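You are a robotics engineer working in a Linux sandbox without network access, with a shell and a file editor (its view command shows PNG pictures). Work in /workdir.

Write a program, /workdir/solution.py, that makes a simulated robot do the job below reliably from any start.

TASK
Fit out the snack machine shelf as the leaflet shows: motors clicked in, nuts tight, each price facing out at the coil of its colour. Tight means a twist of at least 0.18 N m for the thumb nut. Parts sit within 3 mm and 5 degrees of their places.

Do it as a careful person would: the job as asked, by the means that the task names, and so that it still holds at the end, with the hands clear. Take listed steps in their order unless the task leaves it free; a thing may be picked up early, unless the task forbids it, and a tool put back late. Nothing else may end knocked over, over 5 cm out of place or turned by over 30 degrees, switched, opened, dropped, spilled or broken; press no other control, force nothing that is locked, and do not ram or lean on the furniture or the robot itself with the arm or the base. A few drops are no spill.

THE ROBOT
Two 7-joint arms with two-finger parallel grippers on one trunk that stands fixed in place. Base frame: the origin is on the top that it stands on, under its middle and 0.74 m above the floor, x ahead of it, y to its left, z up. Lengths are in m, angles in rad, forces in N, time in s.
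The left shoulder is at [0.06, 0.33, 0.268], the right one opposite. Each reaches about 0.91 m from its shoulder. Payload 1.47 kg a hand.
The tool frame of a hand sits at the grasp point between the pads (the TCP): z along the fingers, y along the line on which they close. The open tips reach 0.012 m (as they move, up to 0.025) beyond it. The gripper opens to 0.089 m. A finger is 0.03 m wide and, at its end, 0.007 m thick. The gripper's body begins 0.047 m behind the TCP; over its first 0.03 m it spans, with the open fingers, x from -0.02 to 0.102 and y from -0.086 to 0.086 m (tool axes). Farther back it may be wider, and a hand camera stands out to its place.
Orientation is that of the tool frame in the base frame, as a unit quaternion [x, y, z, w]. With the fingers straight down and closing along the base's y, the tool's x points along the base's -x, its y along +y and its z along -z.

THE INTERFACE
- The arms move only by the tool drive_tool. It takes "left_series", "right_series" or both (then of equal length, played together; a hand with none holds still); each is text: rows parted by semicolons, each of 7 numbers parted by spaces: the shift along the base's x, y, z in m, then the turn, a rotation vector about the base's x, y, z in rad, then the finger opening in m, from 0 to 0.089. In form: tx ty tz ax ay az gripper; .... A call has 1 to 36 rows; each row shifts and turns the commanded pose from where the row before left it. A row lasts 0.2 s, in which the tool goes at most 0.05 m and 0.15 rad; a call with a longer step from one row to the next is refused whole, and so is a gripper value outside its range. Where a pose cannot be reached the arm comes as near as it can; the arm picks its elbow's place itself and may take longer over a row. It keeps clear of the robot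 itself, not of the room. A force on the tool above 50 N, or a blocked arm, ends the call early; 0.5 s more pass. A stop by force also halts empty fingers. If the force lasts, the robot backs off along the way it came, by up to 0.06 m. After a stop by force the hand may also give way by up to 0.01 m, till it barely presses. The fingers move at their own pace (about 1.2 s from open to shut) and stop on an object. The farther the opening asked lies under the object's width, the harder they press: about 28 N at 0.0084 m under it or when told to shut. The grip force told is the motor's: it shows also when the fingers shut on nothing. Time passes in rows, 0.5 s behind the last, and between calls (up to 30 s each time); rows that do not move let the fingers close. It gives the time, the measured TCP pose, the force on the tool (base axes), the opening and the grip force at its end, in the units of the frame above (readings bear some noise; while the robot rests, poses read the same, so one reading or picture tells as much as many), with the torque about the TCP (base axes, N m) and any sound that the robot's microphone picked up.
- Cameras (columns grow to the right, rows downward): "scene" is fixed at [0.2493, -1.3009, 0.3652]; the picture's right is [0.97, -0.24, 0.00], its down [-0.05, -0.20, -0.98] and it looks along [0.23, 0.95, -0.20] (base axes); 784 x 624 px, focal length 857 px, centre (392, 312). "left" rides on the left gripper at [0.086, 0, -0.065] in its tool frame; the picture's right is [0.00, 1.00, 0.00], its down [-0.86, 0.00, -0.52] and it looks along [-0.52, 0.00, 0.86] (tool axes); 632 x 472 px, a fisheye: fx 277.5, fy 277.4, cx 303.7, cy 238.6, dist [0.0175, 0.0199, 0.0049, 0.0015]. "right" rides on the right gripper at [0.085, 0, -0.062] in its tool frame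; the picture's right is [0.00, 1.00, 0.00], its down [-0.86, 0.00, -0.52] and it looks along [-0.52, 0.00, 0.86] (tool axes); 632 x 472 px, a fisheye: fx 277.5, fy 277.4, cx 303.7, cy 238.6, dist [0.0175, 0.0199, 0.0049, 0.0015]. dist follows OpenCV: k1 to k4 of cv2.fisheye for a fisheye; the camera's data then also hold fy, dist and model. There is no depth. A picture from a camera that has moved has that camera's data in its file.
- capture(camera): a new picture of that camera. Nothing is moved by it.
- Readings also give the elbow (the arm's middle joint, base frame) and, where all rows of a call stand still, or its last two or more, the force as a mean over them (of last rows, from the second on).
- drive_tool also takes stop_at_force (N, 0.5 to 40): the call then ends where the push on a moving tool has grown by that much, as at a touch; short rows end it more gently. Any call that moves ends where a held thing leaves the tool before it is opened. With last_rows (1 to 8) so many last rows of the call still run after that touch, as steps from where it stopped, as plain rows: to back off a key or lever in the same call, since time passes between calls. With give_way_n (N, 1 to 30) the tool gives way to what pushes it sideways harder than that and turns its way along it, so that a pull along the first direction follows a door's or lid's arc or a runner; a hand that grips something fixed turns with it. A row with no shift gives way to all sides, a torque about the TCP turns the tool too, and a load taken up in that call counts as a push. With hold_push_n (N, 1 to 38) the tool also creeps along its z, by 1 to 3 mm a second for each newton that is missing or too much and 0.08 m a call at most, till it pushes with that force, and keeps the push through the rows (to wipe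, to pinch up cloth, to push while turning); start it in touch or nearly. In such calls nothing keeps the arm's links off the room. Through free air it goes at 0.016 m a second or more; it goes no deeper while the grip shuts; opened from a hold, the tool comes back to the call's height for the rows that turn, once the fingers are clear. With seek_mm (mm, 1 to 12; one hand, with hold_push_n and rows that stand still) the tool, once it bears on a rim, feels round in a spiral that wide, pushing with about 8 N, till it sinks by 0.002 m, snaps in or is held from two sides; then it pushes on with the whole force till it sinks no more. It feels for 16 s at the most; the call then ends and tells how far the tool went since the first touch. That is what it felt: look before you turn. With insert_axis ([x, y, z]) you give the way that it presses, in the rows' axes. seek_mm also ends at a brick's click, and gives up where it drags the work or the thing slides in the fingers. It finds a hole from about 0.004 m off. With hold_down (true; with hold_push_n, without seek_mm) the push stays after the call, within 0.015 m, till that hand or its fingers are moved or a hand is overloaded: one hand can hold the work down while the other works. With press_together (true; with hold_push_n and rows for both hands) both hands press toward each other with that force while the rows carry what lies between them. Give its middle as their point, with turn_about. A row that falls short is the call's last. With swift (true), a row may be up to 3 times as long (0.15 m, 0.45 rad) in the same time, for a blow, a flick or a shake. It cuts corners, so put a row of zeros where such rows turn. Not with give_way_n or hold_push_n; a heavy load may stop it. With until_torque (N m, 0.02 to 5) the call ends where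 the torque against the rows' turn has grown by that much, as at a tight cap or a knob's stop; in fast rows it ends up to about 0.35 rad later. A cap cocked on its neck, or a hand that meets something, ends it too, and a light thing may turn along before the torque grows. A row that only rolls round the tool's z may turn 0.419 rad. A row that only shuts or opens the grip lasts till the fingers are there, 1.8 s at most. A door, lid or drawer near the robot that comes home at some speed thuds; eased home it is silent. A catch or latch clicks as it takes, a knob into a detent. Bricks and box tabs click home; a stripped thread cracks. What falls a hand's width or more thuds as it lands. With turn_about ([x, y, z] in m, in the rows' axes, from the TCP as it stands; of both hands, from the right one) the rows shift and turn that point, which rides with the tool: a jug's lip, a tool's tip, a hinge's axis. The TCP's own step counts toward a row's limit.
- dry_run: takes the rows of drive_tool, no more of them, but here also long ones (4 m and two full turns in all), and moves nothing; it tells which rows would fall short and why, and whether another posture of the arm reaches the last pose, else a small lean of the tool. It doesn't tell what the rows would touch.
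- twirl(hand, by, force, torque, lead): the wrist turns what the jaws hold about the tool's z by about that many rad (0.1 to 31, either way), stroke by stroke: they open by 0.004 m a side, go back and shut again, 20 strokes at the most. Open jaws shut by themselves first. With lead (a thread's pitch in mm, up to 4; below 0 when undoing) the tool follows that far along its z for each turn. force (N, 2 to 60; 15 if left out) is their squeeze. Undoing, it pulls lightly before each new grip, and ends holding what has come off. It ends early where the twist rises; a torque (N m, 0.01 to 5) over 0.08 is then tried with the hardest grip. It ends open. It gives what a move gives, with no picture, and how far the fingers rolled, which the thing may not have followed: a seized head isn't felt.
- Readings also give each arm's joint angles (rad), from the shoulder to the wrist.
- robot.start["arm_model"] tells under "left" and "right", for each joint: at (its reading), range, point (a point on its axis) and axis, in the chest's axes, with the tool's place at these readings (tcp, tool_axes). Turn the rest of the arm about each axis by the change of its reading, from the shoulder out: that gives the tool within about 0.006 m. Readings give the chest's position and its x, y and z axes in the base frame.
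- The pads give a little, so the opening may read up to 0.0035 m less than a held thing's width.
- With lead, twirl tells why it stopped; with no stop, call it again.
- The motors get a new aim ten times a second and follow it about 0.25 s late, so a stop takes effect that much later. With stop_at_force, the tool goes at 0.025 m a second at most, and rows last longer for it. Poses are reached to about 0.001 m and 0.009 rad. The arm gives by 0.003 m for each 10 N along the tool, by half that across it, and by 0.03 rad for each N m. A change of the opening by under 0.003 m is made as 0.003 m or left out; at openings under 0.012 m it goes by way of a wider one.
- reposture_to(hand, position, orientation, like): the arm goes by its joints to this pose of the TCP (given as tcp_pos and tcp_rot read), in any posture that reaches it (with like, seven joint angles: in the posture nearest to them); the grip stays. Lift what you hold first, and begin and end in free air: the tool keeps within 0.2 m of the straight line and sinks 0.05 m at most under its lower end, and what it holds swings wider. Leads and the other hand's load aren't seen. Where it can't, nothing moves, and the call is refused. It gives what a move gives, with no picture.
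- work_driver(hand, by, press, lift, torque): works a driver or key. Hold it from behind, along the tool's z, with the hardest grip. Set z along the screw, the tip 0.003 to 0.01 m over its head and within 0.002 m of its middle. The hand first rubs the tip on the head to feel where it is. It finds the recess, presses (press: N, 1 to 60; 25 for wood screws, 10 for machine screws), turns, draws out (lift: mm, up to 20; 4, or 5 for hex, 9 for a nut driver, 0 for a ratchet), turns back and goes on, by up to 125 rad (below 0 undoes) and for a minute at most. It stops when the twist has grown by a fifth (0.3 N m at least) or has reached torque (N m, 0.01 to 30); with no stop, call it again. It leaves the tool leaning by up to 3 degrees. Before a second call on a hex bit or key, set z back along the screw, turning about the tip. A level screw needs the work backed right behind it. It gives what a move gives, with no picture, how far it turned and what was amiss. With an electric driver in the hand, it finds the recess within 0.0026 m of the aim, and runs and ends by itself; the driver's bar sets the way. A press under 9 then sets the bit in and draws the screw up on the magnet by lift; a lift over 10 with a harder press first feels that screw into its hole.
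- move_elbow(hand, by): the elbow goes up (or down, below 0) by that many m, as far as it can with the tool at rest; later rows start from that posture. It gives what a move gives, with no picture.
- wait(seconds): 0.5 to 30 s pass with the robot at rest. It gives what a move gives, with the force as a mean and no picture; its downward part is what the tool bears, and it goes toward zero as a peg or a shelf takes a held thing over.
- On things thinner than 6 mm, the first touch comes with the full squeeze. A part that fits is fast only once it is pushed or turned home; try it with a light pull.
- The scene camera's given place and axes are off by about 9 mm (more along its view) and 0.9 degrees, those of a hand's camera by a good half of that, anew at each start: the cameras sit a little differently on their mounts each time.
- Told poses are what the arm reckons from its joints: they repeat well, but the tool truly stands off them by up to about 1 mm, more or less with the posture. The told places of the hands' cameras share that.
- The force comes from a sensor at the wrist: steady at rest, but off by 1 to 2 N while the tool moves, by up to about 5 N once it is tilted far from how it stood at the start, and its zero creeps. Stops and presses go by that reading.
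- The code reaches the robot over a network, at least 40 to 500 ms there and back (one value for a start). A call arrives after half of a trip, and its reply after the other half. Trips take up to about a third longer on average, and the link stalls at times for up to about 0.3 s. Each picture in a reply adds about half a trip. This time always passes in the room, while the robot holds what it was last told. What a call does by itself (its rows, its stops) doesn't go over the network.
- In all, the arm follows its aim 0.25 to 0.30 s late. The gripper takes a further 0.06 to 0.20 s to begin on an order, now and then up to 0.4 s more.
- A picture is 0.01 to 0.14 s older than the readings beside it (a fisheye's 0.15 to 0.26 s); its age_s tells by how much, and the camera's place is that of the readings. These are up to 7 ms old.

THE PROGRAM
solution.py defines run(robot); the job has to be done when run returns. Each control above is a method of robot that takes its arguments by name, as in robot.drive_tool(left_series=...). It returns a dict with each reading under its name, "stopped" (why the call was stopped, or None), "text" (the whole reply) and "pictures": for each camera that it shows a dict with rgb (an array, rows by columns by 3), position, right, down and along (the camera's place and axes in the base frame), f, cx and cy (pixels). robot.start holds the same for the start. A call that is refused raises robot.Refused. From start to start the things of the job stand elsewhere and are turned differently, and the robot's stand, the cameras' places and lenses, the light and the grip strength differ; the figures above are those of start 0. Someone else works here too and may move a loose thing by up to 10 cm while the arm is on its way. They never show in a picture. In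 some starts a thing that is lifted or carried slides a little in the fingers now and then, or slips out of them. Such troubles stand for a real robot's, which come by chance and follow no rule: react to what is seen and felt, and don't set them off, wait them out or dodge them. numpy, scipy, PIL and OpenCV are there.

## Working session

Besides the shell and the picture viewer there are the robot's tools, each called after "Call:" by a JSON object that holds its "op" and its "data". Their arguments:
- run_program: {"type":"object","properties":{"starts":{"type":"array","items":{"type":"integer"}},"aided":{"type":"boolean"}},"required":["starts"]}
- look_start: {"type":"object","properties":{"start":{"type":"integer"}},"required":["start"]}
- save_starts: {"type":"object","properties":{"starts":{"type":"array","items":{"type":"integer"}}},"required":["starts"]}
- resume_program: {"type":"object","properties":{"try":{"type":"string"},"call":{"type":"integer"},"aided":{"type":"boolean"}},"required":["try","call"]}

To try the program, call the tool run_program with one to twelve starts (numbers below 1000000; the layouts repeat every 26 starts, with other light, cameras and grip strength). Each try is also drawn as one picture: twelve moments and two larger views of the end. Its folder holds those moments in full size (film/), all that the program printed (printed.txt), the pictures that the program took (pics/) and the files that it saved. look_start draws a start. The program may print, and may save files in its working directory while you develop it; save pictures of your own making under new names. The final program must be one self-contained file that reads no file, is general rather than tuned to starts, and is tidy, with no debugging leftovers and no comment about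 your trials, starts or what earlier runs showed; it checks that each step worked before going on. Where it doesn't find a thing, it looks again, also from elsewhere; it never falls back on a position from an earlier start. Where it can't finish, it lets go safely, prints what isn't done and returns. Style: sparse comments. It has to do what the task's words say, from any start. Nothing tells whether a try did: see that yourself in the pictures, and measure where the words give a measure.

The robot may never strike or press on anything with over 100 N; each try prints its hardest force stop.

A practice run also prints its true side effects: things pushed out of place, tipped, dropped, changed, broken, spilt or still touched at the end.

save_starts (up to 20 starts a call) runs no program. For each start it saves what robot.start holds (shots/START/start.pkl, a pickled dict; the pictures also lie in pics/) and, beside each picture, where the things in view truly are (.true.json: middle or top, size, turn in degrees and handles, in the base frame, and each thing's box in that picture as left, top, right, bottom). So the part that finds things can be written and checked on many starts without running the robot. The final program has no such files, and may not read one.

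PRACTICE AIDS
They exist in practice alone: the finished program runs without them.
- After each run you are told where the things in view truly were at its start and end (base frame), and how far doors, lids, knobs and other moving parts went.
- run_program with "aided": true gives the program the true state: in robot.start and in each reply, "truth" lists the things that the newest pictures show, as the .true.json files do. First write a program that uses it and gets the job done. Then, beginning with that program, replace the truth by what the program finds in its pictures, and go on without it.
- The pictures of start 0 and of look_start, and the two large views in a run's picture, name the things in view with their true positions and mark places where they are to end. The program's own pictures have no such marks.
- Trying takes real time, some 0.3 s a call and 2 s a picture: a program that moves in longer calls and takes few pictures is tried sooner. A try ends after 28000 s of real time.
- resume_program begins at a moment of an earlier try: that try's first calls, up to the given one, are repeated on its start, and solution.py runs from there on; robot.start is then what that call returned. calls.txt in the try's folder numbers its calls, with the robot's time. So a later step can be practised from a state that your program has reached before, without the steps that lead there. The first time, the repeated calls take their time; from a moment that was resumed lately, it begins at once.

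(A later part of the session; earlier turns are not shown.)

```bash
cd /workdir; cat src/f_view.py
```

```text
# ---------------------------------------------------------------- cameras

MOUNT = frame(Rotation.from_matrix([[0, -0.856, -0.517], [1, 0, 0], [0, -0.517, 0.856]]).as_matrix(), (0.08635, 0, -0.0652))
UNSEEN = 255


class Camera:
    """A fisheye on a hand. Its place on the mount is corrected from its own pictures."""

    def __init__(self, picture):
        self.focal = np.array([picture['f'], picture['fy']], np.float32)
        self.centre = np.array([picture['cx'], picture['cy']], np.float32)
        self.bend = np.array(picture['dist'], np.float32)
        self.size = np.array(picture['rgb'].shape[1::-1])
        self.error, self.doubt, self.masks, self.wood = np.zeros(6), 0.012, {}, None
        grid = (np.dstack(np.meshgrid(*(np.arange(0.5, n, 2) for n in self.size))) - self.centre) / self.focal
        self.grid_shape, grid = grid.shape[:2], grid.reshape(-1, 2)
        angles = np.linspace(0, 1.6, 400)
        angle = np.interp(norm(grid), self.spread(angles), angles)
        self.rays = np.c_[unit(grid) * np.sin(angle)[:, None], np.cos(angle)].astype(np.float32)
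        self.rim = norm(grid) > 1.1

    @property
    def mount(self):
        return MOUNT @ twist(self.error)

    def spread(self, angle):
        s, k = angle * angle, self.bend
        return angle * (1 + s * (k[0] + s * (k[1] + s * (k[2] + s * k[3]))))

    def project(self, P):
        r = np.maximum(np.hypot(P[..., 0], P[..., 1]), 1e-9)
        return P[..., :2] * (self.spread(np.minimum(np.arctan2(r, P[..., 2]), 1.7)) / r)[..., None] * self.focal + self.centre

    def cells(self, pixels):
        """The half-size grid cell of each pixel; those outside fall on the rim."""
        column, row = (pixels[..., 0] * 0.5).astype(np.int32), (pixels[..., 1] * 0.5).astype(np.int32)
        rows, columns = self.grid_shape
        return np.where((column > 1) & (column < columns - 2) & (row > 1) & (row < rows - 2), row * columns + column, 0)

    def cast(self, solids, T, grown=0.0):
        """Depth and colour, over the half-size grid, of solids that stand at T in the camera's frame."""
        depth, colour = np.full(len(self.rays), np.inf, np.float32), np.zeros(len(self.rays), np.uint8)
        grid = np.arange(len(self.rays)).reshape(self.grid_shape)
        for s in solids:
            pixels = self.project(carry(T, s.outline)) / 2
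            pad = 2 + grown * 1800
            low, high = np.maximum(pixels.min(0) - pad, 0).astype(int), np.maximum(pixels.max(0) + pad, 0).astype(int)
            cells = grid[low[1]:high[1], low[0]:high[0]].ravel()
            normals = s.planes[:, :3] @ T[:3, :3].T
            slope = normals.astype(np.float32) @ self.rays[cells].T
            slope[np.abs(slope) < 1e-9] = 1e-9
            cut = (normals @ T[:3, 3] - s.planes[:, 3] + grown).astype(np.float32)[:, None] / slope
            enter, leave = np.where(slope < 0, cut, 0).max(0), np.where(slope > 0, cut, np.inf).min(0)
            hit = (enter < leave) & (enter < depth[cells])
            depth[cells[hit]], colour[cells[hit]] = enter[hit], s.colour
        cells = np.flatnonzero(depth < np.inf).astype(np.int32)
        return cells, depth[cells], colour[cells]

    def hand(self, opening):
        key = round(opening / MM), self.doubt
        if key not in self.masks:
            boxes = hand_boxes(opening) / MM
            boxes[8, 0, 1] = 27
            self.masks[key] = self.cast([box(*b, BLACK) for b in boxes[:9]], inv(self.mount), self.doubt)[:2]
        return self.masks[key]


class View:
    def __init__(self, camera, picture, arm):
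        self.camera, self.arm, self.opening = camera, arm, float(arm.read('opening'))
        told = frame(Rotation.from_matrix(np.c_[picture['right'], picture['down'], picture['along']]).as_matrix(),
                     picture['position']) @ inv(MOUNT)
        self.told = arm.pose @ twist(untwist(inv(arm.pose) @ told) * (0.3, 0.3, 0.3, 0.7, 0.7, 0.7))
        self.error, self.layers, self.tints, self.edges = np.zeros(6), {}, None, None
        self.image = cv2.GaussianBlur(picture['rgb'], (0, 0), 0.6)

    @property
    def tool(self):
        return self.told @ twist(self.error)

    @property
    def pose(self):
        return self.tool @ self.camera.mount

    def seen(self, thing):
        """A thing's pose in the camera's frame."""
        if thing.arm is None:
            return inv(self.pose) @ thing.pose
        return inv(self.camera.mount) @ thing.pose if thing.arm is self.arm else inv(self.pose) @ thing.arm.pose @ thing.pose

    @staticmethod
    def weight(kind, T):
        """Keeps a near view from drowning the others."""
        return norm(T[..., :3, :3] @ kind.mark + T[..., :3, 3]) / 0.3

    def scenery(self, things, hand=True):
        """Depth and colour of what is known to be in the picture, the hand included."""
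        camera = self.camera
        depth, colour = np.full(len(camera.rays), 9.0, np.float32), np.full(len(camera.rays), WOOD, np.uint8)
        for thing in things:
            T = self.seen(thing)
            if thing not in self.layers or np.abs(self.layers[thing][0] - T).max() > 0.0015:
                self.layers[thing] = T, camera.cast(thing.kind.shape.solids, T)
            cells, depths, colours = self.layers[thing][1]
            front = depths < depth[cells]
            depth[cells[front]], colour[cells[front]] = depths[front], colours[front]
        if hand:
            cells, depths = camera.hand(self.opening)
            front = depths < depth[cells]
            depth[cells[front]], colour[cells[front]] = depths[front], UNSEEN
        depth[camera.rim], colour[camera.rim] = 0, UNSEEN
        return depth, colour

    def edges_near(self, pixels, along, reach):
        """The offset across each edge to the best step in the picture, and how clear that step is."""
        across = np.c_[-along[:, 1], along[:, 0]]
        steps = np.arange(-reach - 1, reach + 1.01, 0.5)
        profile = 0
        for slide in (-1.2, 0, 1.2):
            grid = ((pixels + slide * along)[:, None] + steps[:, None] * across[:, None]).astype(np.float32)
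            profile = profile + cv2.remap(self.image, grid, None, cv2.INTER_CUBIC).astype(np.float32) / 3
        slope, steps = norm(profile[:, 2:] - profile[:, :-2]), steps[1:-1]
        peak = (slope[:, 1:-1] >= slope[:, 2:]) & (slope[:, 1:-1] > slope[:, :-2])
        merit = np.where(peak, np.sqrt(slope[:, 1:-1]) * np.exp(-0.5 * (steps[1:-1] / (0.8 * reach)) ** 2), 0)
        best, rows = merit.argmax(1) + 1, np.arange(len(pixels))
        a, b, c = slope[rows, best - 1], slope[rows, best], slope[rows, best + 1]
        clear = np.clip((b - 4) / 14, 0, 1) * peak.any(1)
        return across, np.where(clear > 0, steps[best] + 0.25 * (a - c) / np.minimum(a - 2 * b + c, -1e-6), 0), clear


# ---------------------------------------------------------------- fitting shapes to edges

LYING = np.array([0.02, 0.02, 1e-5, 1e-4, 1e-4, 0.3])
FREE = np.array([0.02, 0.02, 0.02, 0.3, 0.3, 0.3])
WOBBLE = np.array([2e-4, 2e-4, 2e-4, 7e-4, 7e-4, 7e-4])
MOUNTING = np.array([0.01, 0.01, 0.015, 0.015, 0.015, 0.015])


def outline(view, shape, T, depth):
    """Visible edge points of a shape at T in the camera's frame: points, tangents and which lie on its outline."""
    eye = inv(T)[:3, 3]
    facing = (np.einsum('nkd,nd->nk', shape.sides, unit(eye - shape.points)) > 0.02).sum(1)
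    pick = np.where(shape.sharp, facing > 0, facing == 1)
    points, tangents, outer = shape.points[pick], shape.tangents[pick], facing[pick] == 1
    if len(shape.wire):
        runs = shape.wire_runs
        aside = np.cross(runs, unit(eye - shape.wire))
        pick = norm(aside) > 0.5
        points = np.vstack([points] + [shape.wire[pick] + s * shape.wire_radius * unit(aside[pick]) for s in (1, -1)])
        tangents, outer = np.vstack([tangents, runs[pick], runs[pick]]), np.r_[outer, np.ones(2 * pick.sum(), bool)]
    P = carry(T, points)
    pick = np.flatnonzero(norm(P) < depth[view.camera.cells(view.camera.project(P))] + 0.004)
    pick = pick[~shape.hides(eye, points[pick])]
    return points[pick], tangents[pick], outer[pick]


class Sighting:
    """A thing's edges in one view, as far as they lie before the depth of everything else."""

    def __init__(self, thing, view, depth):
        self.thing, self.view = thing, view
        self.depth = cv2.erode(depth.reshape(view.camera.grid_shape), np.ones((3, 3), np.uint8)).ravel()
        self.chosen, self.slack = None, 0.02 if thing.kind is SHELF else 0.004

    def measure(self, reach):
        T, camera = self.view.seen(self.thing), self.view.camera
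        if self.chosen is None or np.abs(self.chosen[0] - T)[:3].max() > self.slack:
            self.chosen = T, outline(self.view, self.thing.kind.shape, T, self.depth)
        self.points, tangents, self.outer = self.chosen[1]
        if not len(self.points):
            return False
        self.P = carry(T, self.points)
        pixels = camera.project(self.P)
        run = (camera.project(self.P + 1e-4 * tangents @ T[:3, :3].T) - pixels) / 1e-4
        across, self.offset, self.clear = self.view.edges_near(pixels, unit(run), reach)
        self.length = norm(run) * self.thing.kind.shape.step
        self.pull = np.stack([((camera.project(self.P + 1e-5 * e) - pixels) * across).sum(1) / 1e-5 for e in (X, Y, Z)], 1)
        return True

    def support(self):
        """Edge length in pixels that the picture bears out, and the length there is."""
        if not self.measure(1.5):
            return 0.0, 0.0
        length = self.length * np.where(self.outer, 1.0, 0.4)
        return (length * np.minimum(2 * self.clear, 1) * np.exp(-(self.offset / 0.9) ** 2)).sum(), length.sum()


def sight(thing, view, things):
    return Sighting(thing, view, view.scenery([t for t in things if t is not thing])[0])


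def fit(sightings, freedom, reaches, views=(), cameras=()):
    """Moves the things in freedom, each within its spread, and the given views and cameras until the edges meet."""
    keys = [*freedom, *views, *cameras]
    blocks = {key: slice(6 * i, 6 * i + 6) for i, key in enumerate(keys)}
    prior = np.concatenate([*freedom.values()] + [WOBBLE] * len(views) + [MOUNTING] * len(cameras)) ** -2.0
    state = np.concatenate([np.zeros(6 * len(freedom))] + [gear.error for gear in keys[len(freedom):]])
    for reach in reaches:
        terms = []
        for s in sightings:
            if not s.measure(reach):
                continue
            view, thing, parts = s.view, s.thing, {}
            if thing in freedom:
                pull = s.pull @ (view.seen(thing) @ inv(thing.pose))[:3, :3]
                parts[thing] = np.c_[pull, np.cross(carry(thing.pose, s.points) - thing.middle, pull)]
            if view in views and thing.arm is not view.arm:
                pull = s.pull @ view.camera.mount[:3, :3].T
                parts[view] = -np.c_[pull, np.cross(carry(view.camera.mount, s.P), pull)]
            if view.camera in cameras:
                parts[view.camera] = -np.c_[s.pull, np.cross(s.P, s.pull)]
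            if parts:
                terms.append((np.r_[tuple(blocks[k] for k in parts)], np.hstack(list(parts.values())),
                              s.offset, s.clear * np.minimum(s.length / 3, 1)))
        step = np.zeros(len(state))
        for k in range(5):
            normal, target = np.diag(prior), -prior * state
            for columns, J, offset, weight in terms:
                weighted = J.T * weight / (1 + ((offset - J @ step[columns]) / max(0.5, 0.7 * reach * 0.7 ** k)) ** 2) ** 2
                normal[np.ix_(columns, columns)] += weighted @ J
                target[columns] += weighted @ offset
            step = np.linalg.solve(normal, target)
        state += step
        for t in freedom:
            t.pose = shift(*t.middle) @ twist(step[blocks[t]]) @ shift(*-t.middle) @ t.pose
        for gear in keys[len(freedom):]:
            gear.error = state[blocks[gear]].copy()


def finger_sighting(view):
    fingers = Thing(Kind('fingers', BLACK, finger_shape(view.opening)), np.eye(4))
    fingers.arm = view.arm
    sighting = Sighting(fingers, view, view.scenery([], hand=False)[0])
    points, tangents, outer = outline(view, fingers.kind.shape, inv(MOUNT), sighting.depth)
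    keep = outer & (points[:, 2] > tip(view.opening) - 0.026)
    sighting.chosen, sighting.slack = (np.eye(4), (points[keep], tangents[keep], outer[keep])), np.inf
    return sighting


def centre_on_fingers(camera, views):
    """Finds the camera's shift on its mount from the dark outline of the fingers."""
    span = np.arange(-10, 11) * 0.002
    shifts = np.array(list(itertools.product(span, span, 1.5 * span)), np.float32)
    merit = np.zeros(len(shifts))
    for view in views:
        sighting = finger_sighting(view)
        points, tangents, _ = sighting.chosen[1]
        outward = unit(np.cross(tangents, MOUNT[:3, 3] - points)) * 0.8 * MM
        outward[sighting.thing.kind.shape.hides(MOUNT[:3, 3], 2 * (points + outward / 4) - MOUNT[:3, 3])] *= -1
        light = cv2.GaussianBlur(np.log(view.image.mean(2, dtype=np.float32) + 12), (0, 0), 1.2)
        for part in np.array_split(np.arange(len(shifts)), 8):
            outside, inside = (cv2.remap(light, camera.project(carry(inv(MOUNT), points + s * outward).astype(np.float32)
                                                               - shifts[part, None]), None, cv2.INTER_LINEAR) for s in (1, -1))
            merit[part] += np.clip(outside - inside, -0.3, 0.8).sum(1)
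    camera.error, camera.doubt = np.r_[shifts[merit.argmax()], 0, 0, 0], 0.003
```

```bash
cd /workdir; cat src/g_find.py
```

```text
# ---------------------------------------------------------------- finding things

WORK_AREA = (-0.3, -1.0), (1.05, 0.65)
# Per colour, against the table's: warmth, its rise with shade, its spread, greenness, its spread, range of lightness.
PALETTE = np.array([
    (0.0, 0.28, 0.035, 0.002, 0.012, -0.3, 0.15), (-0.27, 0.04, 0.03, -0.03, 0.01, -1.9, -0.35),
    (-0.2, 0.03, 0.035, -0.03, 0.01, -2.2, -1.0), (-0.065, 0.07, 0.035, -0.01, 0.012, -0.7, -0.05),
    (-0.23, 0.13, 0.04, -0.02, 0.014, -0.5, 0.15), (-0.17, 0.15, 0.05, -0.02, 0.014, -0.5, 0.25),
    (0.0, 0.2, 0.06, 0.01, 0.014, -1.0, 0.1), (-0.95, 0.2, 0.13, -0.115, 0.02, -1.4, -0.2),
    (0.85, 0.0, 0.11, -0.36, 0.05, -1.4, -0.4), (1.0, 0.0, 0.13, 0.36, 0.06, -1.1, -0.2),
    (-0.03, 0.0, 0.1, 0.46, 0.08, -1.5, -0.4)], np.float32)


def tints(pixels, wood):
    """How well each pixel matches each colour, as eight times its log odds against the best."""
    r, g, b = np.log((pixels + 10) / (wood + 10)).astype(np.float32).T[:, :, None]
    warm, rise, warm_spread, green, green_spread, low, high = PALETTE.T
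    light = (r + g + b) / 3
    blur = 1 + np.clip(-light, 0, 1.2)
    off = (((r - b - warm + rise * np.maximum(light, -1.2)) / (warm_spread * blur)) ** 2
           + ((g - (r + b) / 2 - green) / (green_spread * blur)) ** 2
           + ((light - np.clip(light, low, high)) / 0.25) ** 2)
    odds = -4 * np.log1p(off / 5) - 0.5 * np.log(warm_spread * green_spread * (high - low + 0.5))
    return np.clip(8 * (odds - odds.max(1, keepdims=True)), -127, 0).astype(np.int8)


def grain(image):
    """The strength and direction of edges as the cosine and sine of twice their angle, sharp to blurred."""
    gx, gy = (cv2.Sobel(image, cv2.CV_32F, *order, scale=0.25) for order in ((1, 0), (0, 1)))
    xx, yy, xy = (gx * gx).sum(2), (gy * gy).sum(2), (gx * gy).sum(2)
    field = np.dstack([xx - yy, 2 * xy]) / (xx + yy + 250)[..., None]
    field = cv2.resize(field, None, fx=0.5, fy=0.5, interpolation=cv2.INTER_AREA)
    return [(cv2.GaussianBlur(field, (0, 0), blur) * blur).reshape(-1, 2).astype(np.float16) for blur in (0.8, 1.8, 4)]


def ground(view, height=0.0):
    """Where each ray of a view meets a level plane."""
    T = view.pose
    rays = view.camera.rays @ T[:3, :3].T
    return T[:2, 3] + rays[:, :2] * ((height - T[2, 3]) / np.minimum(rays[:, 2:], -0.01))


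def develop(view, bare):
    """Reads a view's colours against those of the table, which may show in the bare cells."""
    pixels = cv2.resize(view.image, None, fx=0.5, fy=0.5, interpolation=cv2.INTER_AREA).reshape(-1, 3).astype(np.float32)
    r, g, b = np.log(pixels + 10).T
    wooden = bare & (pixels[:, 1] > 110) & (np.abs(r - b - 0.33) < 0.17) & (np.abs(g - (r + b) / 2 - 0.04) < 0.08)
    if wooden.sum() > 2500 or view.camera.wood is None:
        view.camera.wood = np.median(pixels[wooden if wooden.any() else bare], axis=0)
    view.tints, view.edges = tints(pixels, view.camera.wood), grain(view.image)


def overhead(view, grid):
    """For a level grid of points: their cells in a view, their distances and the edges there as seen from above."""
    P = carry(inv(view.pose), grid).astype(np.float32)
    pixels = view.camera.project(P)
    cells = view.camera.cells(pixels)
    across = np.sqrt(view.edges[0][cells] @ np.complex64((1, 1j)))
    dy, dx = ((d @ np.complex64((1, -1j)) * across).real for d in np.gradient(pixels, axis=(0, 1)))
    return cells, norm(P), np.abs(across) ** 2 * np.exp(2j * np.arctan2(dy, dx))


def table_sides(views, bases):
    """The four sides of the table top, each as an outward normal and its distance from the origin."""
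    step = 0.005
    grid = np.dstack(np.meshgrid(np.arange(-0.6, 1.5, step), np.arange(-1.5, 1.2, step), 0.0))
    votes, field, weight = 0, 0, 0.1
    for view in views:
        cells, far, edges = overhead(view, grid)
        odds, trust = view.tints / 8, (view.scenery([])[1][cells] != UNSEEN) / far ** 2
        votes = votes + trust * np.tanh((odds[:, WOOD] - np.delete(odds, [WOOD, IVORY, GREY], 1).max(1)) / 2)[cells]
        field, weight = field + trust * edges, weight + trust
    rows, columns = np.nonzero(np.abs(field / weight)[5:-5, 5:-5] > 0.05) + np.array([[5], [5]])
    points, field, wooden = grid[rows, columns, :2], (field / weight)[rows, columns], votes / weight > 0.3

    def side(normal):
        right, up = np.round(4 * normal).astype(int)
        strength = np.clip((field * np.conj(normal @ (1, 1j)) ** 2).real, 0, 0.16) * wooden[rows - up, columns - right]
        profile = np.convolve(np.bincount(((points @ normal + 2.5) * 1000).astype(int), strength, 5000), np.ones(12), 'same')
        profile[:int(((bases @ normal).max() + 2.54) * 1000)] = 0
        last = np.flatnonzero(profile >= 0.45 * profile.max()).max()
        return *normal, (last - 30 + profile[last - 30:last + 1].argmax()) / 1000 - 2.5, profile.max()

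    options = np.array([[side(n) for n in ring(1, 4, phase=phase)] for phase in np.arange(0, 1, 1 / 120)])
    return options[options[..., 3].sum(1).argmax(), :, :3]


def within(sides, points, margin=0.0):
    return (points[..., :2] @ sides[:, :2].T < sides[:, 2] - margin).all(-1)


def nudged(poses, centre, steps):
    """Poses shifted and turned, each about its own copy of a point."""
    turns = Rotation.from_rotvec(steps[:, 3:]).as_matrix()
    arms, out = poses[:, :3, :3] @ centre, poses.copy()
    out[:, :3, :3] = turns @ poses[:, :3, :3]
    out[:, :3, 3] += steps[:, :3] + arms - out[:, :3, :3] @ centre
    return out


def apart(kind, A, B):
    """How far two poses of a kind differ, as the largest shift of its corners."""
    corners = corners_of(kind.bounds[None])
    return min(norm(carry(A, corners) - carry(B @ twin, corners)).max() for twin in kind.twins)


class Search:
    """Looks for one more thing in some views, given the others."""

    def __init__(self, views, others, sides, arm=None):
        self.views, self.others, self.sides, self.arm = views, others, sides, arm
        self.random, self.layers = np.random.default_rng(0), []
        for view in views:
            depth, colour = view.scenery(others)
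            known = (colour != UNSEEN) & ((depth < 9) | within(sides, ground(view)))
            behind = np.take_along_axis(view.tints, np.where(known, colour, 0)[:, None].astype(int), 1)
            gain = np.tanh((view.tints - np.maximum(behind, -32).astype(np.float32)) / 24) * known[:, None]
            self.layers.append((view, depth, gain.astype(np.float16)))

    def seeds(self, kind, heights, count, near=None):
        """Places where the kind's colour shows and is not yet accounted for."""
        step = kind.mark_size / 3
        low, high = WORK_AREA if near is None else (near[:2] - 0.16, near[:2] + 0.16)
        grid = np.stack(np.meshgrid(heights, *(np.arange(a, b, step) for a, b in zip(low, high)), indexing='ij'), -1)
        points = grid.reshape(-1, 3)[:, [1, 2, 0]]
        total, weight = np.zeros(len(points)), np.full(len(points), 3.0)
        for view, depth, gain in self.layers:
            P = carry(inv(view.pose), points)
            cells = view.camera.cells(view.camera.project(P))
            trust = (norm(P) < depth[cells] + 0.004) / (norm(P) ** 2 + 0.05)
            total, weight = total + trust * np.maximum(gain[cells, kind.colour], 0), weight + trust
        merit = (within(self.sides, points) * (total / weight) ** 2).reshape(grid.shape[:3])
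        merit = np.array([cv2.GaussianBlur(level, (0, 0), 1.3) for level in merit]).ravel()
        found = []
        while len(found) < count and merit.max() > (0.15 * found[0][1] if found else 0.002):
            found.append((points[merit.argmax()], merit.max()))
            merit[norm(points - found[-1][0]) < 1.5 * kind.mark_size] = -1
        return [point for point, _ in found]

    def traces(self, kind, rest, count, near=None):
        """Poses at which the edges of the kind's top show, for things that are much like the table in colour."""
        step, points = 0.003, carry(rest, kind.shape.points)
        top = points[:, 2] > points[:, 2].max() - 0.5 * MM
        height, runs = points[top, 2].mean(), kind.shape.tangents[top] @ rest[:3, :3].T
        low, high = (WORK_AREA if near is None else (near[:2] - 0.25, near[:2] + 0.25))
        grid = np.dstack(np.meshgrid(*(np.arange(a, b, step) for a, b in zip(low, high)), height))
        field, weight = 0, 3.0
        for view, depth, _ in self.layers:
            cells, far, lines = overhead(view, grid)
            trust = (far < depth[cells]) / (far ** 2 + 0.05)
            field, weight = field + trust * lines, weight + trust
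        field = field / weight * within(self.sides, grid)
        radius = int(norm(points[:, :2]).max() / step) + 2
        best, yaws, found = np.full(field.shape, -np.inf), np.zeros(field.shape), []
        for yaw in np.radians(np.arange(0, 360, 4)):
            columns, rows = np.round(carry(turn(Z, yaw), points[top])[:, :2] / step).astype(int).T + radius
            stencil = np.zeros((2 * radius + 1, 2 * radius + 1), complex)
            np.add.at(stencil, (rows, columns), -(unit(runs) @ (1, 1j, 0) * np.exp(1j * yaw)) ** 2)
            merit = sum(cv2.filter2D(part(field).astype(np.float32), -1, part(stencil).astype(np.float32))
                        for part in (np.real, np.imag))
            yaws[merit > best], best = yaw, np.maximum(merit, best)
        for _ in range(count):
            row, column = np.unravel_index(best.argmax(), best.shape)
            centre = planar(*grid[row, column, :2], yaws[row, column])
            found += [centre @ turn(Z, half) @ rest for half in (0, np.pi)]
            best[max(row - 3, 0):row + 4, max(column - 3, 0):column + 4] = -1
        return found

    def rough(self, kind, poses, slack):
        """A quick merit for many poses, blind to what a thing hides of itself."""
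        shape, merit = kind.shape, np.zeros(len(poses))
        every, each = len(shape.patches) // 110 + 1, len(shape.points) // 110 + 1
        faces, colours = shape.patches[::every], shape.patch_colours[::every]
        lines = np.vstack([shape.points[::each], shape.wire[::2]])
        tangents = np.vstack([shape.tangents[::each], shape.wire_runs[::2]])
        points = np.vstack([faces, lines, lines + tangents * 2 * MM]).astype(np.float32)
        sides, sharp = shape.sides[::each], shape.sharp[::each]
        for view, depth, gain in self.layers:
            T = ((inv(view.camera.mount) if self.arm else inv(view.pose)) @ poses).astype(np.float32)
            eye = -np.einsum('nd,ndk->nk', T[:, :3, 3], T[:, :3, :3])
            P = points @ T[:, :3, :3].transpose(0, 2, 1) + T[:, None, :3, 3]
            far, pixels = np.sqrt(np.einsum('nkd,nkd->nk', P, P)), view.camera.project(P)
            cells = view.camera.cells(pixels[:, :-len(lines)])
            seen = far[:, :-len(lines)] < depth[cells] + 0.004
            a, b = len(faces), len(faces) + len(lines)
            facing = np.maximum(eye @ shape.patch_normals[::every].T - (faces * shape.patch_normals[::every]).sum(1), 0)
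            area = facing / far[:, :a] ** 3 * every * (2 * shape.step * view.camera.focal[0]) ** 2
            turned = sum(eye @ n.T > (n * shape.points[::each]).sum(1) for n in (sides[:, 0], sides[:, 1]))
            length = np.c_[np.where(turned == 1, 1, 0.4 * (turned == 2) * sharp) * each * shape.step,
                           np.full((len(poses), len(shape.wire[::2])), 0.012)] / (2 * MM)
            u, v = np.moveaxis(pixels[:, b:] - pixels[:, a:b], -1, 0)
            field = view.edges[np.searchsorted((1.5, 5), slack * view.camera.focal[0] / np.median(far[:, 0]))][cells[:, a:]]
            match = ((v * v - u * u) * field[..., 0] - 2 * u * v * field[..., 1]) / (np.hypot(u, v) + 1e-6)
            merit += (0.004 / kind.mark_size * (seen[:, :a] * area * gain[cells[:, :a], colours]).sum(1)
                      + (seen[:, a:] * length * match).sum(1)) * view.weight(kind, T)
        return merit

    def climb(self, kind, poses, spread, keep):
        """Random ascent from many poses; gives the best ones that differ from each other."""
        slack = max(spread[:3].max(), 0.5 * spread[3:].max() * kind.shape.radius)
        merit = np.concatenate([self.rough(kind, poses[i:i + 500], slack) for i in range(0, len(poses), 500)])
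        scales = np.geomspace(1, 0.0006 / slack, int(2.6 * np.log(slack / 0.0004)) + 1)
        for scale, count in zip(scales, np.geomspace(90, 10, len(scales))):
            poses = self.distinct(kind, poses, merit, max(count, keep))
            tries = int(np.clip(300 / len(poses), 10, 40))
            steps = self.random.normal(size=(len(poses), tries, 6)) * spread * scale
            steps[:, 0] = 0
            trials = nudged(np.repeat(poses, tries, 0), kind.mark, steps.reshape(-1, 6))
            merit = self.rough(kind, trials, slack * scale).reshape(len(poses), tries)
            poses, merit = trials[np.arange(len(poses)) * tries + merit.argmax(1)], merit.max(1)
        return self.distinct(kind, poses, merit, keep)

    @staticmethod
    def distinct(kind, poses, merit, count):
        marks = corners_of(kind.bounds[None])[[0, 3, 5, 6]] if len(kind.twins) < 3 else np.array([(0, 0, 0), (0, 0, 0.02)])
        marks = marks @ poses[:, :3, :3].transpose(0, 2, 1) + poses[:, None, :3, 3]
        chosen, merit = [], merit.copy()
        while len(chosen) < count and merit.max() > -np.inf:
            chosen.append(merit.argmax())
            merit[norm(marks - marks[chosen[-1]]).max(1) < min(0.35 * kind.mark_size, 0.012)] = -np.inf
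        return poses[chosen]

    def judge(self, kind, pose, freedom, reaches=(3, 2, 1.5)):
        """Fits a thing to the edges; gives it with its merit and the share of its edges and colour that show."""
        thing = Thing(kind, pose)
        thing.arm = self.arm
        sightings = [Sighting(thing, view, depth) for view, depth, _ in self.layers]
        fit(sightings, {thing: freedom}, reaches)
        sums = np.zeros(4)
        for s, (view, depth, gain) in zip(sightings, self.layers):
            T = view.seen(thing)
            cells, depths, colours = view.camera.cast(kind.shape.solids, T)
            front = depths < depth[cells] + 0.002
            sums += np.r_[s.support(), 4 * gain[cells[front], colours[front]].sum(dtype=float), 4 * front.sum()] * view.weight(kind, T)
        thing.merit = sums[0] - 0.3 * sums[1] + 0.004 / kind.mark_size * sums[2]
        thing.edge_share, thing.colour_share, thing.extent = sums[0] / (sums[1] + 8), sums[2] / (sums[3] + 30), sums[1]
        return thing

    def near(self, kind, poses, spread, freedom, keep=3):
        """The likeliest thing near any of the poses."""
        things = [self.judge(kind, pose, freedom) for pose in [*self.climb(kind, np.array(poses), spread, keep), poses[0]]]
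        return max(things, key=lambda t: t.merit)

    def best(self, kind, poses, spread, freedom):
        """The same, with its lead over the ways to mistake it."""
        first = self.near(kind, poses, spread, freedom, 4)
        others = [moved(T, (0, 0, kind.foot(first.pose) - kind.foot(T))) for T in first.pose @ np.reshape(kind.mixups, (-1, 4, 4))]
        others = self.climb(kind, np.array(others), spread / 3, len(others)) if others else []
        things = sorted([first] + [self.judge(kind, pose, freedom) for pose in others], key=lambda t: -t.merit)
        things[0].lead = things[0].merit - (things[1].merit if things[1:] else 0)
        return things[0]

    def guesses(self, kind, rests, near, lifts=(0,)):
        if kind.colour == GREY:
            return [pose for rest in rests for lift in lifts for pose in self.traces(kind, moved(rest, lift * Z), 30, near)], 0.004, 0.03
        heights = np.unique(np.round([carry(rest, kind.mark)[2] + lift for rest in rests for lift in lifts], 2))
        step = np.clip(0.012 / kind.shape.radius, 0.12, 0.3)
        poses = [planar(*seed[:2], yaw) @ moved(rest, (*-mark[:2], min(lifts, key=lambda lift: abs(mark[2] + lift - seed[2]))))
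                 for seed in self.seeds(kind, heights, 4, near) for yaw in np.arange(0, 2 * np.pi / len(kind.twins), step)
                 for rest in rests for mark in [carry(rest, kind.mark)]]
        return poses, 0.3 * kind.mark_size, 0.7 * step

    def lying(self, kind, rests, near=None, shelf=None, haunts=()):
        """The likeliest thing of a kind that lies in one of the given ways, on the table or on the shelf."""
        poses, slack, swing = self.guesses(kind, rests, near)
        if shelf:
            poses = [moved(T, FLOOR * MM * Z * (np.abs(carry(inv(shelf.pose) @ T, kind.shape.middle)[:2]) < (0.11, 0.125)).all())
                     for T in poses]
        poses = [*haunts, *poses]
        return self.best(kind, poses, np.array([slack, slack, 0, 0, 0, swing]), LYING) if poses else None

    def tumbled(self, kind, near, lying):
        """The likeliest thing of a kind in any pose, as when it has fallen onto others."""
        poses, slack, swing = self.guesses(kind, kind.rests, near, (0.01, 0.03, 0.05))
        poses = np.repeat([*poses, *[lying.pose] * 20] if lying else poses, 4, axis=0)
        if not len(poses):
            return None
        poses = nudged(poses, kind.mark, self.random.normal(size=(len(poses), 6)) * (0, 0, 0.004, 0.3, 0.3, 0))
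        found = self.best(kind, poses, np.array([slack, slack, slack, 0.15, 0.15, max(swing, 0.1)]), FREE)
        found.tilted = True
        return found if kind.foot(found.pose) > -0.003 else None
```

```bash
cd /workdir; cat src/h_cell.py
```

```text
# ---------------------------------------------------------------- keeping track of the table

SURVEY = (('right', 0.36, -0.56, -38, 0.2, 0.089), ('left', 0.42, -0.02, -45, 0.5, 0.089),
          ('left', 0.16, -0.05, -75, 0.1, 0.089), ('left', 0.39, 0.12, -30, 0.1, 0.03), ('left', 0.3, 0.19, -40, -0.15, 0.089),
          ('right', 0.55, -0.52, -15, 0.5, 0.06), ('right', 0.53, -0.24, 10, 0.5, 0.03), ('right', 0.37, -0.12, 35, 0.2, 0.089))
SURVEY_HEIGHT, OVER_LEAFLET, OVER_PARTS = 0.32, 0.27, 0.075
TOUCH_UP = np.array([0.002, 0.002, 1e-5, 1e-4, 1e-4, 0.03])
SLIDING = np.array([0.003, 0.0004, 0.003, 0.005, 0.08, 0.005])


def plausible(thing):
    return (thing is not None and thing.edge_share > 0.42 and thing.extent > 40
            and (thing.kind.colour == GREY or thing.colour_share > 0.05))


def certain(thing):
    return plausible(thing) and thing.edge_share > 0.5 and thing.lead > max(30, 0.04 * thing.merit)


def walls_round(sides, back):
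    """The walls stand close behind the table and a little way off its ends."""
    facing = sides[:, :2] @ back
    return (sides + np.where(facing > 0.7, 0.025, 0.12)[:, None] * Z)[facing > -0.7]


class Table:
    """The arms, what they have seen, and where things are taken to be."""

    def __init__(self, robot):
        self.robot, self.state = robot, dict(robot.start)
        self.arms = {name: Arm(robot, self.state, name) for name in ('left', 'right')}
        self.things = [Thing(MAST, np.eye(4))] + [arm.column for arm in self.arms.values()]
        self.parts, self.views, self.shelf, self.stocked = [], [], None, False
        self.sides = self.walls = np.zeros((0, 3))

    def other(self, arm):
        return next(a for a in self.arms.values() if a is not arm)

    def known(self, but=None):
        return [t for t in self.things if not t.lost and t is not but]

    def around(self, arm, but=None, idle_arm=True):
        clouds = [carry(t.pose, t.kind.shape.cloud) for t in self.known(but) if t.arm is None and t is not arm.column]
        if idle_arm:
            clouds.append(self.other(arm).cloud())
        unknown = not self.stocked or any(t.lost for t in self.parts)
        floor = OVER_LEAFLET if not len(self.walls) else OVER_PARTS if unknown else 0.0
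        return Surroundings(np.vstack(clouds), carry(arm.column.pose, COLUMN.shape.cloud), floor, self.walls)

    def go(self, arm, goal, jaw=None):
        q, cost = arm.postures([goal])
        if cost[0] == np.inf:
            raise Snag('out of reach')
        arm.travel(self.around(arm), goal, q[0], jaw)

    def make_way(self, arm, postures):
        """Folds the other arm away from where this one is about to go."""
        other, stops = self.other(arm), np.array([arm.joints, *postures])
        sweep = np.vstack([arm.cloud(q) for a, b in zip(stops, stops[1:]) for q in np.linspace(a, b, 7)])
        tree = cKDTree(np.vstack([sweep, sweep + 0.08 * Z]))

        def crowding(q):
            return np.exp(-tree.query(other.cloud(q))[0] / 0.025).sum()

        now = crowding(other.joints)
        if now < 0.3:
            return
        around, parks = self.around(other), []
        for T, q, strain in self.parks(other):
            cost = crowding(q) + 0.05 * (strain + np.abs(q - other.joints).sum())
            if cost < now - 0.1 and around.hand_gap(T, 0.089) > 0.02:
                parks.append((cost, T, q))
        for _, T, q in sorted(parks, key=lambda park: park[0])[:25]:
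            if other.way(around, T, q, 0.089):
                return other.travel(around, T, q)

    def parks(self, arm):
        """Poses high up near the arm's own shoulder, with their joint angles and strain."""
        poses = [hanging((*(arm.chain.shoulder[:2] + radius * ring(1, 1, phase=angle / 2 / np.pi)[0]), height), angle + side)
                 for radius, height in ((0.26, 0.33), (0.2, 0.42), (0.32, 0.44))
                 for angle in np.radians(range(-165, 180, 15)) for side in (-1.3, 0, 1.3)]
        room = Surroundings(np.zeros((1, 3)), np.zeros((1, 3)), 0.0, self.walls)
        return [(T, q, strain) for T, q, strain in zip(poses, *arm.postures(poses))
                if strain < np.inf and room.links_gap(arm.links(q))[0] > 0.008]

    def snap(self, arm):
        arm.call('wait', seconds=0.5)
        picture = self.robot.capture(camera=arm.name)['pictures'][arm.name]
        arm.camera = arm.camera or Camera(picture)
        view = View(arm.camera, picture, arm)
        floor = ground(view)
        develop(view, (view.scenery(self.known())[0] == 9) & within(self.sides, floor) & (norm(floor - (0.35, -0.2)) < 0.6))
        self.views = self.views[-17:] + [view]
        return view

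    def look(self, point, distance=0.2, facing=np.zeros(3), arm=None, jaw=0.089):
        """Takes a picture of a point from a new side, along the facing axis if it can."""
        seen = [unit(point - v.pose[:3, 3]) * min(1, 1.4 * distance / norm(point - v.pose[:3, 3]))
                for v in self.views if arm in (None, v.arm)]
        poses, merits = [], []
        for yaw, lean in itertools.product(np.arange(16) * np.pi / 8, (-0.35, -0.05, 0.3)):
            T = hanging((0, 0, 0), yaw, lean)
            eye = T @ MOUNT @ turn(X, 0.15)
            poses.append(moved(T, point - eye[:3, 2] * distance - eye[:3, 3]))
            place = point - eye[:3, 2] * distance
            hidden = any(t.kind.shape.hides(carry(inv(t.pose), place), carry(inv(t.pose), [point - 0.06 * eye[:3, 2]]))[0]
                         for t in self.known() if t.arm is None)
            merits.append(6 * abs(eye[:3, 2] @ facing) - 10 * hidden
                          - sum(5 * (d @ d) * np.exp(-norm(unit(d) - eye[:3, 2]) ** 2 / 0.3) for d in seen))
        options = []
        for a in [arm] if arm else [a for a in self.arms.values() if not a.load]:
            joints, costs = a.postures(poses)
            costs += 0.15 * np.abs(joints - a.joints).max(1) + 2 * norm(a.aim[:3, 3] - point) - merits
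            options += [(cost, a, T, q) for cost, T, q in zip(costs, poses, joints) if cost < np.inf]
        arounds = {a: self.around(a, idle_arm=False) for a in self.arms.values()}
        for _, a, T, q in sorted(options, key=lambda option: option[0]):
            if (arounds[a].hand_gap(T, 0.089) > 0.012 and arounds[a].links_gap(a.links(q))[0] > 0.015
                    and a.way(arounds[a], T, q, 0.089)):
                self.make_way(a, [q])
                a.travel(self.around(a), T, q, jaw)
                return self.snap(a)
        if distance > 0.5:
            raise Snag('no place to look from')
        return self.look(point, distance + 0.06, facing, arm, jaw)

    def blind_spot(self, near):
        """The place on the table that has been seen worst, favouring those near a point."""
        grid = np.dstack(np.meshgrid(*(np.arange(a, b, 0.03) for a, b in zip(*WORK_AREA)), 0.03))
        reach = np.min([norm(grid[..., :2] - arm.chain.shoulder[:2]) for arm in self.arms.values()], axis=0)
        need = within(self.sides, grid, 0.03) * (reach < 0.85) / (1 if near is None else 1 + (norm(grid - near) / 0.07) ** 3)
        for view in self.views:
            P = carry(inv(view.pose), grid)
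            cells = view.camera.cells(view.camera.project(P))
            shown = 0.3 * ~view.camera.rim[cells] + 0.7 * (norm(P) < view.scenery(self.known())[0][cells])
            need = need * np.exp(-2 * shown * np.minimum(0.3 / norm(P), 1) ** 3)
        return grid.reshape(-1, 3)[cv2.GaussianBlur(need, (0, 0), 1.5).argmax()]

    def search(self, thing, near):
        kind, search = thing.kind, Search(self.views, self.known(), self.sides)
        if not self.stocked:
            return search.lying(kind, [shift(0, 0, 5 * MM)] + kind.rests[1:] if kind in TAGS.values() else kind.rests)
        found = search.lying(kind, kind.rests, near, self.shelf, thing.haunts)
        tumbled = search.tumbled(kind, near, found)
        return tumbled if tumbled and (not found or tumbled.merit > found.merit + 0.15 * abs(found.merit) + 15) else found

    def locate(self, thing, near=None, looks=9):
        """Finds a lost thing, looking again from other sides until it is sure of it."""
        kind = thing.kind
        for attempt in range(looks + 1):
            found = self.search(thing, near if attempt < 5 else None) if self.views else None
            if certain(found) or plausible(found) and attempt >= 3:
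                thing.pose, thing.lost, thing.tilted = found.pose, False, found.tilted
                return
            if attempt == looks:
                raise Snag(f'cannot find the {kind.name}')
            if plausible(found) or found and found.edge_share > 0.3 and attempt % 2:
                self.look(found.middle, 0.15 + 0.5 * kind.shape.radius, found.pose[:3, np.ptp(kind.bounds, axis=1).argmin()])
            else:
                self.look(self.blind_spot(near), 0.22)

    def lose(self, thing, *views):
        thing.lost, thing.seat, self.views = True, None, list(views)

    def refit(self, thing, view):
        """Touches up the pose of a thing at rest from one view; tells whether it is still about there."""
        spread = TOUCH_UP + thing.tilted * np.array([0, 0, 0.001, 0.02, 0.02, 0])
        found = Search([view], self.known(thing), self.sides).near(thing.kind, [thing.pose], spread, spread / 5)
        if plausible(found):
            thing.pose = found.pose
        return plausible(found)

    def audit(self, view, but=None):
        """Marks the loose parts as lost that are not where this view should show them."""
        for thing in self.parts:
            if thing is not but and thing.seat is None and thing.arm is None and not thing.lost \
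                    and norm(thing.middle - view.pose[:3, 3]) < 0.3:
                found = Search([view], self.known(thing), self.sides).judge(thing.kind, thing.pose, TOUCH_UP / 3)
                if found.extent > 150 and found.edge_share < 0.25:
                    self.lose(thing, view)

    def gauge_load(self, view):
        """Measures how the held part sits in the fingers."""
        thing = view.arm.load
        search = Search([view], self.known(thing), self.sides, view.arm)
        spread = SLIDING + (len(thing.kind.shape.wire) > 0) * np.array([0, 0, 0, 0.03, 0, 0.03])
        kept = search.judge(thing.kind, thing.pose, spread / 20)
        slid = search.near(thing.kind, [thing.pose], spread, spread / 10)
        thing.pose = (slid if slid.merit > kept.merit + 0.12 * abs(kept.merit) + 5 else kept).pose

    def gauge_shelf(self, view):
        for spread in (None, np.array([0.005, 0.005, 0, 0, 0, 0.03])):
            if spread is not None:
                self.shelf.pose = Search([view], self.known(self.shelf), self.sides).near(
                    SHELF, [self.shelf.pose], spread, TOUCH_UP).pose
            sighting = sight(self.shelf, view, self.known())
            fit([sighting], {self.shelf: TOUCH_UP / 3}, (4, 3, 2, 1.5), [view])
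            borne, length = sighting.support()
            if borne > 0.33 * length:
                break
        for thing in self.parts:
            if thing.seat is not None:
                thing.pose = self.shelf.pose @ thing.seat

    def add(self, kind, pose=None):
        thing = Thing(kind, np.eye(4) if pose is None else pose)
        if pose is None:
            self.locate(thing)
        self.things.append(thing)
        return thing

    def calibrate(self, reaches, views=()):
        """Fits the shelf and the cameras' mounts together; tells how much of the shelf's edges then shows."""
        sightings = [sight(self.shelf, view, self.known()) for view in self.views]
        fit(sightings + [finger_sighting(view) for view in self.views], {self.shelf: LYING}, reaches, views,
            [arm.camera for arm in self.arms.values()])
        borne, length = np.sum([s.support() for s in sightings], axis=0)
        return borne / (length + 1)

    def survey(self):
        for arm in self.arms.values():
            arm.glide(moved(arm.aim, (0, 0, max(SURVEY_HEIGHT - arm.aim[2, 3], 0))))
        for name, x, y, yaw, lean, jaw in SURVEY:
            self.go(self.arms[name], hanging((x, y, SURVEY_HEIGHT), np.radians(yaw), lean), jaw)
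            self.snap(self.arms[name])

    def find_shelf(self):
        for attempt in range(4):
            for arm in self.arms.values():
                centre_on_fingers(arm.camera, [view for view in self.views if view.arm is arm])
            self.sides = table_sides(self.views, np.array([arm.chain.shoulder[:2] for arm in self.arms.values()]))
            self.shelf = Search(self.views, self.known(), self.sides).lying(SHELF, SHELF.rests)
            if self.shelf and self.calibrate((6, 5, 4, 3, 2)) > 0.42:
                break
            self.look(self.shelf.middle if self.shelf and attempt % 2 == 0 else self.blind_spot(None), 0.4)
        else:
            raise Snag('cannot find the shelf')
        self.things.append(self.shelf)
        leaflet = self.add(LEAFLET)
        self.walls = walls_round(self.sides, leaflet.pose[:2, 1])
        for name, jaw in itertools.product(('right', 'left'), (0.089, 0.045, 0.014)):
            self.look(self.shelf.pose[:3, 3], 0.23, Z, self.arms[name], jaw)
        self.calibrate((4, 3, 2, 1.5, 1.5), self.views)
        for arm in self.arms.values():
            arm.camera.doubt = 0.0015

    def take_stock(self):
        self.parts = [self.add(kind) for kind in (*COILS.values(), MOTOR, MOTOR, MOTOR, *TAGS.values(), COVER, NUT, NUT)]
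        tags = [t for t in self.parts if t.kind in TAGS.values()]
        self.add(HOLDER, planar(*np.median([t.middle[:2] for t in tags], axis=0), heading(tags[0].pose)))
        rack = self.add(FULL_RACK)
        rack.kind = RACK
        self.parts += [self.add(DIVIDER, rack.pose @ shift(x * MM, 0, 8 * MM)) for x in (-22, 22)]
        for view in self.views:
            view.layers.clear()
        self.stocked = True
```

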